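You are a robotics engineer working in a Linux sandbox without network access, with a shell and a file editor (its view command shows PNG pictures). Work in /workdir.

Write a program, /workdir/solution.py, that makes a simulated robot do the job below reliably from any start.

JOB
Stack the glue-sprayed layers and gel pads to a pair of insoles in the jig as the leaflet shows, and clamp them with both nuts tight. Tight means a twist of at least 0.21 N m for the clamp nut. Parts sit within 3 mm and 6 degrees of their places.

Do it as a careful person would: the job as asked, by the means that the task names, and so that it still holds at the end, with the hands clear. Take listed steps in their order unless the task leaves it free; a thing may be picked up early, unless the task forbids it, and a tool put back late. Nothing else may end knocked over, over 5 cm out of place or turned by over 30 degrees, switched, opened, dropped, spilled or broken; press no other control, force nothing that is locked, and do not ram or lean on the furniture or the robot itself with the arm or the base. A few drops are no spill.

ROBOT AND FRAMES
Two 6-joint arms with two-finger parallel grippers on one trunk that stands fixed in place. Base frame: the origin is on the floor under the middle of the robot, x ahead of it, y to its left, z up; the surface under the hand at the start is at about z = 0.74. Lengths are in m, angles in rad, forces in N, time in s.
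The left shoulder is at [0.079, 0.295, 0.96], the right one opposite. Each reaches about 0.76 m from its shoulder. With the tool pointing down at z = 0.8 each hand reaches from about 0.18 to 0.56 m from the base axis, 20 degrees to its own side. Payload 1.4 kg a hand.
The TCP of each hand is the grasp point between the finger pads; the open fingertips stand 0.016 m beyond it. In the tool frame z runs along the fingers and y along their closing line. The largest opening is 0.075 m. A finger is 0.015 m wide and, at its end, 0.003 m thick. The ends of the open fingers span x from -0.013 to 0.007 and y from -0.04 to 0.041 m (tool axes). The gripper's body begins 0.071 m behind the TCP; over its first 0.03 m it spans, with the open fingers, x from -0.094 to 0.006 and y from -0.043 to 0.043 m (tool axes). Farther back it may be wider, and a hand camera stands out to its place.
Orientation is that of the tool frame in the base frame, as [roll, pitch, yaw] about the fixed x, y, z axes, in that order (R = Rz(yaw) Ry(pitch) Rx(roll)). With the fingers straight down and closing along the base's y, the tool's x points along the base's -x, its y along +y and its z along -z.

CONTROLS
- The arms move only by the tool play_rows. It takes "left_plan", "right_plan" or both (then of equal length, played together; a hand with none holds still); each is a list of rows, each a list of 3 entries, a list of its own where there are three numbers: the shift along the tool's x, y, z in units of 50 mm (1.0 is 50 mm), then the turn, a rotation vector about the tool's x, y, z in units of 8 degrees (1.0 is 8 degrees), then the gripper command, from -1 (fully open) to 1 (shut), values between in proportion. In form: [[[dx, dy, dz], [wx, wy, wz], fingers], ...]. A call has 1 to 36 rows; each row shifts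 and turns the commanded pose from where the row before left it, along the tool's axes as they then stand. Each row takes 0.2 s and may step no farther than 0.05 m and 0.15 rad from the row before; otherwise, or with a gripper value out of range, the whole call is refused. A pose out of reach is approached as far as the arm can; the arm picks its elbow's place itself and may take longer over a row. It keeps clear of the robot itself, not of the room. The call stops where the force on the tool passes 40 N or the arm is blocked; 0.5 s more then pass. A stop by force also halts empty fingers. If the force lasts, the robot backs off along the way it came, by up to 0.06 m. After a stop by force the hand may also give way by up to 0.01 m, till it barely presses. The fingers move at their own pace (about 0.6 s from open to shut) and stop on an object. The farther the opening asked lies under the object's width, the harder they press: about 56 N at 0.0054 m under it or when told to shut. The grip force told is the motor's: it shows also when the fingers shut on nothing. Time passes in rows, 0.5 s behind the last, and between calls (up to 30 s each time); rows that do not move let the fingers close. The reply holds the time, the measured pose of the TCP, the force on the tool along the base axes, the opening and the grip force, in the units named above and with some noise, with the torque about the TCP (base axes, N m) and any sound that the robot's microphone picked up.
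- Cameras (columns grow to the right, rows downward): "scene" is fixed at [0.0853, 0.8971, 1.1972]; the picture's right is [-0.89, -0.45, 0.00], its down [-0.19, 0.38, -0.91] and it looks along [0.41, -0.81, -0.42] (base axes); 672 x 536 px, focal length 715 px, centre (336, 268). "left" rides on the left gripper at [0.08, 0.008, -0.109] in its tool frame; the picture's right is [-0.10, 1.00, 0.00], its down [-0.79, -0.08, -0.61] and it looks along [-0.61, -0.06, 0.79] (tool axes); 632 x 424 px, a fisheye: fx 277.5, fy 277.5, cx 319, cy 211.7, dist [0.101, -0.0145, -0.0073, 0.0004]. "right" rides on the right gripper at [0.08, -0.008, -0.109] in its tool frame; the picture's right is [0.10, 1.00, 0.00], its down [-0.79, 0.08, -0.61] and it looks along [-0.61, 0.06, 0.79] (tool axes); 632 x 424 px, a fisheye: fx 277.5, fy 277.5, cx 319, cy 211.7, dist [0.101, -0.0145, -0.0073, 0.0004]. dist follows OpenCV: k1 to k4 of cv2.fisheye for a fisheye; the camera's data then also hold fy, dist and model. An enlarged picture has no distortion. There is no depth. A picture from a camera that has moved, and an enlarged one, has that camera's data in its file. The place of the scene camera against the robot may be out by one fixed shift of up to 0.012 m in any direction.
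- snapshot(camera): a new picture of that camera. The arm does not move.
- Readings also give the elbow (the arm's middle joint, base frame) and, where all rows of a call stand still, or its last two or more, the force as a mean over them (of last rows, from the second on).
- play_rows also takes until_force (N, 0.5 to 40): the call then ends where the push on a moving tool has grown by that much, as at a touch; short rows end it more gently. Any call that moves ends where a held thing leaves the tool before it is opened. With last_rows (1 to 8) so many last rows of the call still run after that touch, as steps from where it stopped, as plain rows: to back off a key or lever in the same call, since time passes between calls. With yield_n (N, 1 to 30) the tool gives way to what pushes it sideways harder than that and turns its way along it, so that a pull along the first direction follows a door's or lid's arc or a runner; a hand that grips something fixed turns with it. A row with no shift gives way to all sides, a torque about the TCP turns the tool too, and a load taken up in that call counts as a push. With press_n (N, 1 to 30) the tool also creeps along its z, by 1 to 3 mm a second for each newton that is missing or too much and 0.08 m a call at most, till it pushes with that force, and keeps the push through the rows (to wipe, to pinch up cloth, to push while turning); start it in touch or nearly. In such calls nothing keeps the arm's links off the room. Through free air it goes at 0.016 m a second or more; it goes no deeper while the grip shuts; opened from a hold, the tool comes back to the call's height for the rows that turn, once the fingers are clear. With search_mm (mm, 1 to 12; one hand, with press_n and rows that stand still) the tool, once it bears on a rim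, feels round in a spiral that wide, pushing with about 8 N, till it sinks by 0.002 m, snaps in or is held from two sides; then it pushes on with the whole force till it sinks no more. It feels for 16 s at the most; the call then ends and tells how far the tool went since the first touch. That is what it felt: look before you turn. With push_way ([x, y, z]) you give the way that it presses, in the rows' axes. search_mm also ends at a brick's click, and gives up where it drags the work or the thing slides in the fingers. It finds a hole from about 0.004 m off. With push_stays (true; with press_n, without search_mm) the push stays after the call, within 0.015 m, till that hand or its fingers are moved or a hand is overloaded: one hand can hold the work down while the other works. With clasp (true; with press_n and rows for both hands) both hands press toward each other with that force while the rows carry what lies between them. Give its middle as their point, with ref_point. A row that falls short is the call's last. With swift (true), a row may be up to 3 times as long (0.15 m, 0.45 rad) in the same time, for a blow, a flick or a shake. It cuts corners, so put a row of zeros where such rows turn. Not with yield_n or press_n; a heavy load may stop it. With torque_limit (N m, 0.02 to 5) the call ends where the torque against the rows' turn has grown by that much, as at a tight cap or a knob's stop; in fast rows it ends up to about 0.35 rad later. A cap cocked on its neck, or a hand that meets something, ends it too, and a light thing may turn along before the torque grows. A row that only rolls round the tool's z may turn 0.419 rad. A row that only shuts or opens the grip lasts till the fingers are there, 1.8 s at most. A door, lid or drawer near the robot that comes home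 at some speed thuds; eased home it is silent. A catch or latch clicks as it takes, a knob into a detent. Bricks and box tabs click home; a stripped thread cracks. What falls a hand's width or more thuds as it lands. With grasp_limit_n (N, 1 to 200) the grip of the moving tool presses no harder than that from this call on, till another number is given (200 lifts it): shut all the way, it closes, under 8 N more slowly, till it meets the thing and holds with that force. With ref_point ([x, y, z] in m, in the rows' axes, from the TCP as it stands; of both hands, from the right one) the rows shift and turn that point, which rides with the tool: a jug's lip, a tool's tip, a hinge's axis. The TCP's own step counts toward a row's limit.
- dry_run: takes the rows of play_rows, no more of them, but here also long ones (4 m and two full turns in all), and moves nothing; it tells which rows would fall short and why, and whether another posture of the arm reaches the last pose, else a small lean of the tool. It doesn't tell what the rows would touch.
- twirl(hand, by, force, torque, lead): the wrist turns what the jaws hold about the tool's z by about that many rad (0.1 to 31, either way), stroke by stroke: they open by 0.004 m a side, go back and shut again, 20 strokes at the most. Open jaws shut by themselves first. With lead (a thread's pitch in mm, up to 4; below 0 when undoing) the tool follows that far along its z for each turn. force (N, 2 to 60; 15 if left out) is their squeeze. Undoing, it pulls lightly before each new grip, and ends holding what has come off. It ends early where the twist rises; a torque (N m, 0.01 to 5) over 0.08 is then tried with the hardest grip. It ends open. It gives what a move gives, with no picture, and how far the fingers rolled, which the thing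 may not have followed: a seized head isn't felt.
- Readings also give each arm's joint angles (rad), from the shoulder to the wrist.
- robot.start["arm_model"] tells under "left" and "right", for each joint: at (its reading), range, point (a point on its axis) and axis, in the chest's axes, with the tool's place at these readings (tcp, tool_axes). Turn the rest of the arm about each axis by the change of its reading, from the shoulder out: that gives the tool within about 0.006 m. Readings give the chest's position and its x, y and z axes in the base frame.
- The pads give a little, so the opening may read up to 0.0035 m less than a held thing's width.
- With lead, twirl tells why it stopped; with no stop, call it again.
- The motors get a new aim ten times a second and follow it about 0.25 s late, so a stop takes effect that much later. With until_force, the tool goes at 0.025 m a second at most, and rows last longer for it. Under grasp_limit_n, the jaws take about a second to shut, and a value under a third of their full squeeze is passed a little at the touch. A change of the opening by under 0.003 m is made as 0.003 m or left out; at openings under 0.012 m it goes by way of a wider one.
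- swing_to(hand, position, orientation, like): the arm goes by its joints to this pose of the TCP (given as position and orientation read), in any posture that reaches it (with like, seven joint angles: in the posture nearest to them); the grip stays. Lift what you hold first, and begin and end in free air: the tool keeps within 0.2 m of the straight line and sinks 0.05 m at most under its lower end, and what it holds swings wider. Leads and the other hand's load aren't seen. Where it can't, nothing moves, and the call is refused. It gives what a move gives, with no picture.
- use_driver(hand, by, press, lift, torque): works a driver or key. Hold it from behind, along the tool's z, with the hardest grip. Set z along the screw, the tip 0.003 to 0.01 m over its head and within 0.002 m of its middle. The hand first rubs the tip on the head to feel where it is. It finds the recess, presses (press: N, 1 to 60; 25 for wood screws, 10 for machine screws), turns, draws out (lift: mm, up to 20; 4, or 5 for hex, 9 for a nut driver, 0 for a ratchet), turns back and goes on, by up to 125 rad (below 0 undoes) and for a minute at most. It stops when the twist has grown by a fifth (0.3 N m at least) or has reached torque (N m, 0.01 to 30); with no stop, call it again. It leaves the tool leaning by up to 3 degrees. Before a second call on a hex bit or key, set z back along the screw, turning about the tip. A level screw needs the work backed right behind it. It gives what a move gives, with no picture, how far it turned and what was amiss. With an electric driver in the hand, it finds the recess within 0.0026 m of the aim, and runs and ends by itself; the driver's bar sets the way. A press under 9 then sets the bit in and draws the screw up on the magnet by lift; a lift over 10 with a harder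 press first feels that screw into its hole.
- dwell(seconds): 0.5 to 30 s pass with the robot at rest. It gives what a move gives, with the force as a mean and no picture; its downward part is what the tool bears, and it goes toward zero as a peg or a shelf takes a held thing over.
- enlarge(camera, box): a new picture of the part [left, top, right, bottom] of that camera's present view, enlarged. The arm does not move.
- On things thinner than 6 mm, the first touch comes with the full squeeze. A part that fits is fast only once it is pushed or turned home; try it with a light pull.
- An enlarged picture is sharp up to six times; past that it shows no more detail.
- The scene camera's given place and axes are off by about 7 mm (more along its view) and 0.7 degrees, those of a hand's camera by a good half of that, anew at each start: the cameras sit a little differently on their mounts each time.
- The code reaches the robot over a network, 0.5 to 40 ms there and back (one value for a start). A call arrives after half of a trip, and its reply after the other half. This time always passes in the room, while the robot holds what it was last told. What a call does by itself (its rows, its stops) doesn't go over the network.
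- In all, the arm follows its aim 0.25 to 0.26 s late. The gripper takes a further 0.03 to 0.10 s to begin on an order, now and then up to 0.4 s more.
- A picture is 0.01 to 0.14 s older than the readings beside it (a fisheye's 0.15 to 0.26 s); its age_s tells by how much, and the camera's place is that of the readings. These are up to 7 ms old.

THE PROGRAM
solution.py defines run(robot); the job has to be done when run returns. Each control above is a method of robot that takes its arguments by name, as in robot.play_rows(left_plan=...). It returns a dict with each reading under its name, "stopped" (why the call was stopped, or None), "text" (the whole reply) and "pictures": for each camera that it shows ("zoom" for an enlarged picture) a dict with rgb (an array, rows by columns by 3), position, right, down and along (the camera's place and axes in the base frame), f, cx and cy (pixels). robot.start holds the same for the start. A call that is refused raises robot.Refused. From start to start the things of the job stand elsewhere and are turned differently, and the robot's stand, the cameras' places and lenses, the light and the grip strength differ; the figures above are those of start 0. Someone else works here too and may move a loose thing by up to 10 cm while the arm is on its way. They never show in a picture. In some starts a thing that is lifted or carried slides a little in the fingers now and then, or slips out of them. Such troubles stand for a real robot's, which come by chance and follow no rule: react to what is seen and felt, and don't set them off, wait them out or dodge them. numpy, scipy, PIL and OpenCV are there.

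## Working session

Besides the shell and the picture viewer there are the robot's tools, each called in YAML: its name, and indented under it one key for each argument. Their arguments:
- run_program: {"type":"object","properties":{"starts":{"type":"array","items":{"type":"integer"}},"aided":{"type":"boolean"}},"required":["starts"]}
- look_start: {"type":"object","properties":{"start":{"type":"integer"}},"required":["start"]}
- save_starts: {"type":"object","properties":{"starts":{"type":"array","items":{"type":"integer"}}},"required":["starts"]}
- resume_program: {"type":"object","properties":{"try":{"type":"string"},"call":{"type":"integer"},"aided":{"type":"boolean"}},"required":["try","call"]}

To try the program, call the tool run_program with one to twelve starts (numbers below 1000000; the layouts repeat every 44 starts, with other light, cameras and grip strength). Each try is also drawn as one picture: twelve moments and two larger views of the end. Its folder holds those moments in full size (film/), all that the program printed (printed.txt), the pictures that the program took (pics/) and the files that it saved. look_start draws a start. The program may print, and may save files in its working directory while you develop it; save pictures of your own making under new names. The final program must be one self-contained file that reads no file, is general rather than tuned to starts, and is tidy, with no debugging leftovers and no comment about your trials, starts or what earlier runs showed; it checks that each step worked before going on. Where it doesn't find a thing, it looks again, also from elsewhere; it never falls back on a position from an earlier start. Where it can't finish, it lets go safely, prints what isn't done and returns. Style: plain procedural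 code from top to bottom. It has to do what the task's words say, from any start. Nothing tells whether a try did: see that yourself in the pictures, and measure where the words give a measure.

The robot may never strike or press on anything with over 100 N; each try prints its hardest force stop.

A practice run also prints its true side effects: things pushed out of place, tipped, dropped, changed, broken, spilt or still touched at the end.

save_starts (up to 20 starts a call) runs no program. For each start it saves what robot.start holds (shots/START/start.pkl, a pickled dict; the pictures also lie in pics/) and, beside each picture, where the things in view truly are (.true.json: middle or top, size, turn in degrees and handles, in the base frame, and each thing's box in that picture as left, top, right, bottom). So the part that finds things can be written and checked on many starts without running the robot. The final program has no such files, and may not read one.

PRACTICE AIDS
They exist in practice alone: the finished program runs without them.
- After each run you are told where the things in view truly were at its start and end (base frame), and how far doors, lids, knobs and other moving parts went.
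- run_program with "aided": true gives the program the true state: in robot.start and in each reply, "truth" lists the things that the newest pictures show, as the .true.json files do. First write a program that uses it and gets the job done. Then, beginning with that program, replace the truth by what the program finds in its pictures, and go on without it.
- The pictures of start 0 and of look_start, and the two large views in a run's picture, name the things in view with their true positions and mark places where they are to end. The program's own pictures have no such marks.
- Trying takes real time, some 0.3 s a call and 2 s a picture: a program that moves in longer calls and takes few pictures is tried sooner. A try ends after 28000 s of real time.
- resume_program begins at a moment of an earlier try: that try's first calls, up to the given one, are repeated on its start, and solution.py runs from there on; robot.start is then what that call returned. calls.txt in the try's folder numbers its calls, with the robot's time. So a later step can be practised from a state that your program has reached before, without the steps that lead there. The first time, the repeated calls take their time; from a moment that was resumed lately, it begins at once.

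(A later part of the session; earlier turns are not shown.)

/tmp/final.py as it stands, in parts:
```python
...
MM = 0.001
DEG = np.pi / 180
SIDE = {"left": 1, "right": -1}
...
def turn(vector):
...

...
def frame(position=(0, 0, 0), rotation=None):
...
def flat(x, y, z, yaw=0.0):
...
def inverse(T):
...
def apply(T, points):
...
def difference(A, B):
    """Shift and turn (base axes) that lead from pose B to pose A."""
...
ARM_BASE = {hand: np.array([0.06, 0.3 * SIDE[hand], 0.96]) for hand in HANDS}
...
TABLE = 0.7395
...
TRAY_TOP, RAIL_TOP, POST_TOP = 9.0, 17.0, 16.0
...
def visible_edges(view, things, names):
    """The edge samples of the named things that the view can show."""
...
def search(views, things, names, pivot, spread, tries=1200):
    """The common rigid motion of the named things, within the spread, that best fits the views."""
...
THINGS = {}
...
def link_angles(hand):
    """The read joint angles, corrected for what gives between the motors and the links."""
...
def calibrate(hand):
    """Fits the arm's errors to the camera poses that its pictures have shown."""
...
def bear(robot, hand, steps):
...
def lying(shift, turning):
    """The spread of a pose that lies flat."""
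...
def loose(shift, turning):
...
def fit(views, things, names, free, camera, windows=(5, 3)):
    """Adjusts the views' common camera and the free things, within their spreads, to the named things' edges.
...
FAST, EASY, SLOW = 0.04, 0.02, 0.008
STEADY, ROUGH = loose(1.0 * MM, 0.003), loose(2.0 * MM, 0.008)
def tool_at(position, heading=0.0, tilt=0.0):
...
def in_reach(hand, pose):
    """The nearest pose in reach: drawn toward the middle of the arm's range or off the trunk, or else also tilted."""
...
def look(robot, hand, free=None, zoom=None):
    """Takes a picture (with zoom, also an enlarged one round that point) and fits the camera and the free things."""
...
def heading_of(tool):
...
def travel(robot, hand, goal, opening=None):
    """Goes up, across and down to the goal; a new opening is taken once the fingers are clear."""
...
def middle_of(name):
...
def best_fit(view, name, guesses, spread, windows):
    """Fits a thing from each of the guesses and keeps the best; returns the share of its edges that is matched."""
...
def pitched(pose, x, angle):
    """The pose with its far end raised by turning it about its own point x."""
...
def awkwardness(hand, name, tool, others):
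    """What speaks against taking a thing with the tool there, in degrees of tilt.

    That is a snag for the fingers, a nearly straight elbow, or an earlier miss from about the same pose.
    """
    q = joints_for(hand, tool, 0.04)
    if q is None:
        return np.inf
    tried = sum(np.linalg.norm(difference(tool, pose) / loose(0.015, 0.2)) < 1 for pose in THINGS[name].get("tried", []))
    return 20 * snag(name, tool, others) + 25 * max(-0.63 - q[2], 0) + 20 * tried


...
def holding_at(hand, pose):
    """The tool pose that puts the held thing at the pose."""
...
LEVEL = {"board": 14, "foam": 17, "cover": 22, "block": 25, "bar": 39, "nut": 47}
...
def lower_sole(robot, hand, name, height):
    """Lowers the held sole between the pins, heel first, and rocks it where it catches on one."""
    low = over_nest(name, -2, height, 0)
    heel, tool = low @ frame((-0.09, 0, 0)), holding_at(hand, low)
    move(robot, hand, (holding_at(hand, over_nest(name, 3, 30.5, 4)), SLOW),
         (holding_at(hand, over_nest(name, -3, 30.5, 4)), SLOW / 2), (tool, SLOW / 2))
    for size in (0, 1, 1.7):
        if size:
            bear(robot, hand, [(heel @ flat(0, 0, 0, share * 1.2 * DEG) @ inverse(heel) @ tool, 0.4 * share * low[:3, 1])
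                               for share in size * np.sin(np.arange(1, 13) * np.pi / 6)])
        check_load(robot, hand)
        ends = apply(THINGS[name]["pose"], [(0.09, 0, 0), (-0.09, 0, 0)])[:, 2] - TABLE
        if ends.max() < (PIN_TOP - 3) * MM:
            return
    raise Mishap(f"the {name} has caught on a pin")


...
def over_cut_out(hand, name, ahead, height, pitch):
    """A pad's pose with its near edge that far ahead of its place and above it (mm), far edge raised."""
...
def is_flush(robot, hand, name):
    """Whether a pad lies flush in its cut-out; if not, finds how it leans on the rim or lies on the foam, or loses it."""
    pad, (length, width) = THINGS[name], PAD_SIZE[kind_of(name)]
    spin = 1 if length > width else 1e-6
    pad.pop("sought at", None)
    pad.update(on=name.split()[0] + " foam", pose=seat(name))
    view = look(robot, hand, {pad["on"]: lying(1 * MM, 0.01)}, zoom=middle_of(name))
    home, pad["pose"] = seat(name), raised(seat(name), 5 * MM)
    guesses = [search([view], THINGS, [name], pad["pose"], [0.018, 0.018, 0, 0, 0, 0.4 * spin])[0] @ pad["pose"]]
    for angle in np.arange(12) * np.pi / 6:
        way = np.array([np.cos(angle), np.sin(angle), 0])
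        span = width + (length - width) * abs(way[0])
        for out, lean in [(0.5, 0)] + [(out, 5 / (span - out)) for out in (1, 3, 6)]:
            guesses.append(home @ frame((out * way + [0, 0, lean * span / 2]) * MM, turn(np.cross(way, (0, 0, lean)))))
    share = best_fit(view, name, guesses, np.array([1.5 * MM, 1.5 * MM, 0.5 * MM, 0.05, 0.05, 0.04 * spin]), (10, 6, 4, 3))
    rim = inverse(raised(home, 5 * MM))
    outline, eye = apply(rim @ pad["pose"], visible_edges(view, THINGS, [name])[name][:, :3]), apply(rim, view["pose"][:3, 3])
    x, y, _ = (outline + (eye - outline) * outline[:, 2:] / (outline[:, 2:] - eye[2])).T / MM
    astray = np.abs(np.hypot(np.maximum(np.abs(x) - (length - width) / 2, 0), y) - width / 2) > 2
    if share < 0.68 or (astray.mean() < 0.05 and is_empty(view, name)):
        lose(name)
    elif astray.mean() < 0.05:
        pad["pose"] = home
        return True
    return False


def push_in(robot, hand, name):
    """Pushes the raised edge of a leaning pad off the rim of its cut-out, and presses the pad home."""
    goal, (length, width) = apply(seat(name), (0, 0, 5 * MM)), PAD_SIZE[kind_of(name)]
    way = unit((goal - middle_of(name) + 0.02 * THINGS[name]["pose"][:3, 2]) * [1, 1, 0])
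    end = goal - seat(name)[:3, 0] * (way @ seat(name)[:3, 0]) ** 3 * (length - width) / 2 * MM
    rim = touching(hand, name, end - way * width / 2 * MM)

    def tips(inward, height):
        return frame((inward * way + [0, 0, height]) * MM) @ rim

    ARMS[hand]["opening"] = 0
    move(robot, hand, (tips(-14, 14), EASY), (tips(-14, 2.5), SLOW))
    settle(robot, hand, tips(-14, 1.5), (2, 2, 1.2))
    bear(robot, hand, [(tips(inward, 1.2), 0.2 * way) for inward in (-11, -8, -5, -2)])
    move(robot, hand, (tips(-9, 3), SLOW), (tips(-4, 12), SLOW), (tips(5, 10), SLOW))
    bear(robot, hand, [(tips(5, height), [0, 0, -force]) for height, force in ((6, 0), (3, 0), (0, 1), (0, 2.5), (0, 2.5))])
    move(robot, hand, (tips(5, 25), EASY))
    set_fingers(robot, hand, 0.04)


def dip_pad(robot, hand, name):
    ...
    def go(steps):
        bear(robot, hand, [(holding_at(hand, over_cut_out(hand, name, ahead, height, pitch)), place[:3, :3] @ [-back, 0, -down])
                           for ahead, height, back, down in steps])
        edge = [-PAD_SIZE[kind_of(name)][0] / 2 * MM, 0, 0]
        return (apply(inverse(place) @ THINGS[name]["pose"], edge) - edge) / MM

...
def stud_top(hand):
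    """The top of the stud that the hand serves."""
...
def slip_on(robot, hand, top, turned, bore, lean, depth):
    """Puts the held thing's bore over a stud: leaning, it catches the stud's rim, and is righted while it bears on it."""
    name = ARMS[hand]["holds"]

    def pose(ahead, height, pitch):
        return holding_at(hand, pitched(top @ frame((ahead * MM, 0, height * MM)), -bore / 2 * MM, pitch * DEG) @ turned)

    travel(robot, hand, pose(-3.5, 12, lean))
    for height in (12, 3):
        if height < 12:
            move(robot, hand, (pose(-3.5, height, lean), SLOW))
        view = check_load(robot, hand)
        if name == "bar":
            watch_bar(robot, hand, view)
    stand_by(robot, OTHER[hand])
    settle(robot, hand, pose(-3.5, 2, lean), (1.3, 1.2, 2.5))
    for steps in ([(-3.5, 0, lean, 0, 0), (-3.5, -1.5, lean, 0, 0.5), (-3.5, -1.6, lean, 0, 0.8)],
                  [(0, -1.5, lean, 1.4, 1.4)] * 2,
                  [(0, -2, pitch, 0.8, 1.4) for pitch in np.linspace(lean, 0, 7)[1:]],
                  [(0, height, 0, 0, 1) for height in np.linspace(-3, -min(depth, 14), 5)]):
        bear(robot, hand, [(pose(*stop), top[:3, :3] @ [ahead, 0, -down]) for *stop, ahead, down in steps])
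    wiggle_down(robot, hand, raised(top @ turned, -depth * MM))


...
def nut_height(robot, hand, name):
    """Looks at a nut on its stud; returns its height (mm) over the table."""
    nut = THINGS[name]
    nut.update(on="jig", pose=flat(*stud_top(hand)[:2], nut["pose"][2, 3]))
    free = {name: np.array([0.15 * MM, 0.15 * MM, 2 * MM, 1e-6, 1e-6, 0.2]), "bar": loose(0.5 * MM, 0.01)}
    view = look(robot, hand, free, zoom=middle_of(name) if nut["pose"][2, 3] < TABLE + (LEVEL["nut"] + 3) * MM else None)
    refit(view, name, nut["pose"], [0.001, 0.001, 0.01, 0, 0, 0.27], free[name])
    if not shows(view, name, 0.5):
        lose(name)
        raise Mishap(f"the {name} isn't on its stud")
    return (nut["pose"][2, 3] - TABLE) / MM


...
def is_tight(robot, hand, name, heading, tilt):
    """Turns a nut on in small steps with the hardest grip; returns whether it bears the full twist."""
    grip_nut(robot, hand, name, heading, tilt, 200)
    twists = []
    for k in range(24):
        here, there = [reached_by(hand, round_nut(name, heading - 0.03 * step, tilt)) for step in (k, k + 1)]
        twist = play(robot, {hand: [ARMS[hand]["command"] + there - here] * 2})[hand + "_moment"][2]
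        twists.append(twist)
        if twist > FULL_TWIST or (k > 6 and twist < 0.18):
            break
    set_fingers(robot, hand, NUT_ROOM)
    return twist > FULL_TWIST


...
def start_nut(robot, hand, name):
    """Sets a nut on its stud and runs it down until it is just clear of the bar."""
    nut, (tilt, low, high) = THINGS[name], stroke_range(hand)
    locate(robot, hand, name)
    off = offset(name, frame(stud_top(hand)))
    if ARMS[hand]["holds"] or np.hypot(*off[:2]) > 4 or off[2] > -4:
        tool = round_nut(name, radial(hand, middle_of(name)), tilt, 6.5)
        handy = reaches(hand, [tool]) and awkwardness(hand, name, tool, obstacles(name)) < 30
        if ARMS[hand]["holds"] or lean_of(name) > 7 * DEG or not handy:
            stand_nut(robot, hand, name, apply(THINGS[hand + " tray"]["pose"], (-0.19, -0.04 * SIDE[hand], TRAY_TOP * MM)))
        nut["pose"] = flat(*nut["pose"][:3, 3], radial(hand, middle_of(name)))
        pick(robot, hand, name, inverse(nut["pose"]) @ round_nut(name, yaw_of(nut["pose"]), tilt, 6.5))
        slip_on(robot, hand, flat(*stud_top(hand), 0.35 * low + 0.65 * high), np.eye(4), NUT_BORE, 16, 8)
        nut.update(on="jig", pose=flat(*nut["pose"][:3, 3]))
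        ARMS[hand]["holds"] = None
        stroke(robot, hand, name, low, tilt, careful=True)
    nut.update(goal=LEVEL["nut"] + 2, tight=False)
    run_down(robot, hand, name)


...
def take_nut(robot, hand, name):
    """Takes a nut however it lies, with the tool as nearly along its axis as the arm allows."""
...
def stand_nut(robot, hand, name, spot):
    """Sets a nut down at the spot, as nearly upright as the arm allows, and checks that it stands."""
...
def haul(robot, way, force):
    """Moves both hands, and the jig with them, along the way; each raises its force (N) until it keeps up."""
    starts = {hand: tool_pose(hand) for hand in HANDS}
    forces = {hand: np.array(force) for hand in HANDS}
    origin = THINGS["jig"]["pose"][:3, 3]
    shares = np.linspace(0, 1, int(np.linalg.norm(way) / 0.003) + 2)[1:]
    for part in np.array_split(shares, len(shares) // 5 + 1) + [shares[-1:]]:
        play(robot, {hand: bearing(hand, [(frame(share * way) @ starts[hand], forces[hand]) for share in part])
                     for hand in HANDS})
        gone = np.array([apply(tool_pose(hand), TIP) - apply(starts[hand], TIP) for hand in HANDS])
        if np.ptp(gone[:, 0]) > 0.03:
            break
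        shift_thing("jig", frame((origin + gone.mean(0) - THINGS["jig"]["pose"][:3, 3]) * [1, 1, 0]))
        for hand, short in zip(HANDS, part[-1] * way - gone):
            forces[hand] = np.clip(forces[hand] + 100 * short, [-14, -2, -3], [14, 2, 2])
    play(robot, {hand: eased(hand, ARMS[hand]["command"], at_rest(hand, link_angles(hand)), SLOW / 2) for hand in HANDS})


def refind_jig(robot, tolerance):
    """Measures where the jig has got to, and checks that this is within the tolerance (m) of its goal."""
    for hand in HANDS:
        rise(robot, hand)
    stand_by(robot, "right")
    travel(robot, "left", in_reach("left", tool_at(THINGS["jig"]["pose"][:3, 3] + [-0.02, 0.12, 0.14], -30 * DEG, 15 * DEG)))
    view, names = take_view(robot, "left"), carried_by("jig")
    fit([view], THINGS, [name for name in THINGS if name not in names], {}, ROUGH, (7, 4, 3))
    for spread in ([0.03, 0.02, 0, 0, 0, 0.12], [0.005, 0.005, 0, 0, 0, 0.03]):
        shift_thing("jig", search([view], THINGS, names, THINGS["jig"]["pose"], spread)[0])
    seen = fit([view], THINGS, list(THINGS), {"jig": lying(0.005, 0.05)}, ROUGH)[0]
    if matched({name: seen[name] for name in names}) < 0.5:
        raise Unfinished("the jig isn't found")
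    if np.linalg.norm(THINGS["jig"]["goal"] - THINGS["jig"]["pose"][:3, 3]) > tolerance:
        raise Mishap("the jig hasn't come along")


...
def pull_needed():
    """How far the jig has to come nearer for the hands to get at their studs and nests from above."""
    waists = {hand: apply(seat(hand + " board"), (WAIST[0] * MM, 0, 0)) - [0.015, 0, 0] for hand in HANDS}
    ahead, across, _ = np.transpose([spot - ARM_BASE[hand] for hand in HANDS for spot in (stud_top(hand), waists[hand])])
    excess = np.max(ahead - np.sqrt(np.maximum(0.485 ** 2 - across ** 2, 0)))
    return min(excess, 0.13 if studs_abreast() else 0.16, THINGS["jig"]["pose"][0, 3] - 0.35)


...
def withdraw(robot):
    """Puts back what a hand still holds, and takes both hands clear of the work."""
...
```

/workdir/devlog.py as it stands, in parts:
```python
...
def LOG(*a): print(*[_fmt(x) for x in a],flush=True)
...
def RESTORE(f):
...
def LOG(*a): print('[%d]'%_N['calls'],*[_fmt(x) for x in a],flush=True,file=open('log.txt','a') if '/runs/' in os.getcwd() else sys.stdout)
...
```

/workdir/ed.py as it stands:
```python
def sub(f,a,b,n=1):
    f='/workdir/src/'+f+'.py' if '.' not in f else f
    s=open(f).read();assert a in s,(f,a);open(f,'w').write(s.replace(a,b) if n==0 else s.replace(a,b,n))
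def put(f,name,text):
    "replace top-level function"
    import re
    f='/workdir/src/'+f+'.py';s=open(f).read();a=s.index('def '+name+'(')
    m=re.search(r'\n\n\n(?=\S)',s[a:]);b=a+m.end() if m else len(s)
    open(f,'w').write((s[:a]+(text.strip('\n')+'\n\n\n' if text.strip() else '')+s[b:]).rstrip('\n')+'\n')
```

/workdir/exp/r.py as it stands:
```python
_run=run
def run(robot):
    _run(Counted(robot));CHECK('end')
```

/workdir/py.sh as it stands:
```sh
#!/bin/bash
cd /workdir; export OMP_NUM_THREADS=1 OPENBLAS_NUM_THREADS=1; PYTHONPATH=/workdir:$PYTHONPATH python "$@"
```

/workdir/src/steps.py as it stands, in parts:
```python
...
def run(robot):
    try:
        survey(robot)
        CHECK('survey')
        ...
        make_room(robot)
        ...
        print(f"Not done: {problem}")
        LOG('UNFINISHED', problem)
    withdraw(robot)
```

```bash
cd /workdir; cat > /tmp/e.py <<'EOF'
from ed import *
sub('handle','''    tried = sum(np.linalg.norm(difference(tool, pose) / loose(0.015, 0.2)) < 1 for pose in THINGS[name].get("tried", []))''','''    tried = sum(np.linalg.norm(difference(tool, pose) / loose(0.015, 0.2)) < 1
                for pose in THINGS[name].get("tried", []))''')
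sub('steps','''            bear(robot, hand, [(heel @ flat(0, 0, 0, share * 1.2 * DEG) @ inverse(heel) @ tool, 0.4 * share * low[:3, 1])
                               for share in size * np.sin(np.arange(1, 13) * np.pi / 6)])''','''            bear(robot, hand, [(heel @ flat(0, 0, 0, rock * 1.2 * DEG) @ inverse(heel) @ tool, 0.4 * rock * low[:3, 1])
                               for rock in size * np.sin(np.arange(1, 13) * np.pi / 6)])''')
sub('steps','''"""Whether a pad lies flush in its cut-out; if not, finds how it leans on the rim or lies on the foam, or loses it."""''','''"""Whether a pad lies flush in its cut-out; if not, finds how it lies on the rim or the foam, or loses it."""''')
sub('steps','''    share = best_fit(view, name, guesses, np.array([1.5 * MM, 1.5 * MM, 0.5 * MM, 0.05, 0.05, 0.04 * spin]), (10, 6, 4, 3))''','''    spread = np.array([1.5 * MM, 1.5 * MM, 0.5 * MM, 0.05, 0.05, 0.04 * spin])
    share = best_fit(view, name, guesses, spread, (10, 6, 4, 3))''')
sub('steps','''    outline, eye = apply(rim @ pad["pose"], visible_edges(view, THINGS, [name])[name][:, :3]), apply(rim, view["pose"][:3, 3])''','''    outline = apply(rim @ pad["pose"], visible_edges(view, THINGS, [name])[name][:, :3])
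    eye = apply(rim, view["pose"][:3, 3])''')
sub('steps','''[0, 0, -force]) for height, force in ((6, 0)''','''[0, 0, -force])
                       for height, force in ((6, 0)''')
sub('steps','''        bear(robot, hand, [(holding_at(hand, over_cut_out(hand, name, ahead, height, pitch)), place[:3, :3] @ [-back, 0, -down])
                           for ahead''','''        bear(robot, hand, [(holding_at(hand, over_cut_out(hand, name, ahead, height, pitch)),
                            place[:3, :3] @ [-back, 0, -down]) for ahead''')
sub('steps','''leaning, it catches the stud's rim, and is righted while it bears on it."""''','''leaning, it catches the rim, and is righted while it bears on it."""''')
sub('steps','''        return holding_at(hand, pitched(top @ frame((ahead * MM, 0, height * MM)), -bore / 2 * MM, pitch * DEG) @ turned)''','''        level = top @ frame((ahead * MM, 0, height * MM))
        return holding_at(hand, pitched(level, -bore / 2 * MM, pitch * DEG) @ turned)''')
sub('steps','''    view = look(robot, hand, free, zoom=middle_of(name) if nut["pose"][2, 3] < TABLE + (LEVEL["nut"] + 3) * MM else None)''','''    nearly_down = nut["pose"][2, 3] < TABLE + (LEVEL["nut"] + 3) * MM
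    view = look(robot, hand, free, zoom=middle_of(name) if nearly_down else None)''')
sub('steps','''            stand_nut(robot, hand, name, apply(THINGS[hand + " tray"]["pose"], (-0.19, -0.04 * SIDE[hand], TRAY_TOP * MM)))''','''            spot = apply(THINGS[hand + " tray"]["pose"], (-0.19, -0.04 * SIDE[hand], TRAY_TOP * MM))
            stand_nut(robot, hand, name, spot)''')
sub('steps','''link_angles(hand)), SLOW / 2) for hand in HANDS})''','''link_angles(hand)), SLOW / 2)
                 for hand in HANDS})''')
sub('steps','''    travel(robot, "left", in_reach("left", tool_at(THINGS["jig"]["pose"][:3, 3] + [-0.02, 0.12, 0.14], -30 * DEG, 15 * DEG)))''','''    station = tool_at(THINGS["jig"]["pose"][:3, 3] + [-0.02, 0.12, 0.14], -30 * DEG, 15 * DEG)
    travel(robot, "left", in_reach("left", station))''')
sub('steps','''    ahead, across, _ = np.transpose([spot - ARM_BASE[hand] for hand in HANDS for spot in (stud_top(hand), waists[hand])])''','''    ahead, across, _ = np.transpose([spot - ARM_BASE[hand]
                                     for hand in HANDS for spot in (stud_top(hand), waists[hand])])''')
sub('steps','    twists = []\n','    twists = []  # DEV\n');sub('steps','twists.append(twist)\n','twists.append(twist)  # DEV\n')
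sub('steps','''        LOG('UNFINISHED', problem)
    withdraw(robot)''','''        LOG('UNFINISHED', problem)
    finally:
        withdraw(robot)''')
EOF
PYTHONPATH=. python /tmp/e.py; python final.py /tmp/final.py;  awk 'length>120{print NR": "$0}' /tmp/final.py; ./py.sh mock.py "[0]" "[(0.595,0.01)]" v; cat > /tmp/d.py <<'EOF'
from dev import *
import dev
v=RESTORE('runs/050_start60/st/v314.pkl');print(v['noise'])
print(fit([v],THINGS,['jig','right foam'],{'jig':lying(MM,0.01)},ROUGH)[0]);print(search([v],THINGS,['jig'],THINGS['jig']['pose'],[0.01,0.01,0,0,0,0.1])[1]);calibrate('left')
G=dev.__dict__
G['pick']=lambda r,h,n,g,*a:print('pick',n,heading_of(THINGS[n]['pose']@g)/DEG)
RESTORE('runs/049_start62/st/v065.pkl');take_nut(None,'right','right nut')
RESTORE('runs/049_start62/st/v065.pkl');THINGS['right nut']['pose']=THINGS['right nut']['pose']@frame((0,0,0.01),turn((0,1.9,0)));take_nut(None,'right','right nut')
RESTORE('runs/049_start62/st/v065.pkl');THINGS['right nut']['pose']=THINGS['right nut']['pose']@frame((0,0,0.016),turn((0,3.14,0)));take_nut(None,'right','right nut')
EOF
./py.sh /tmp/d.py; python build.py exp/r.py; rm -rf /tmp/src057; cp -r src /tmp/src057; df -h /workdir | tail -1
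```

```text
0.595 0.01 0 ok [   8. -118.   72.] [  8. -70. 120.] bba14 lbo20 rbo20 lfo18 rfo18 lar0 rar0 lhe2 rhe0 lto12 rto14 lba4 rba6 lco20 rco20 lbl6 rbl10 bba26
1.1038535833358765
{'jig': (391, np.float64(0.8542199488491049)), 'right foam': (371, np.float64(0.9946091644204852))}
0.777213990688324
[65] nut grasp -20.33 0.00 0.00
pick right nut -20.334446448692557
[65] nut grasp -352.90 -10.00 -108.86
pick right nut 7.099858587941541
[65] nut grasp -20.33 45.00 179.91
pick right nut -20.334703448668837
/dev/vda        252G   41G   41G  51% /
```

save_starts:
  starts: [0]

```text
shots/0: start.pkl, pics/000_scene.true.json, pics/000_right.true.json, pics/000_left.true.json
```

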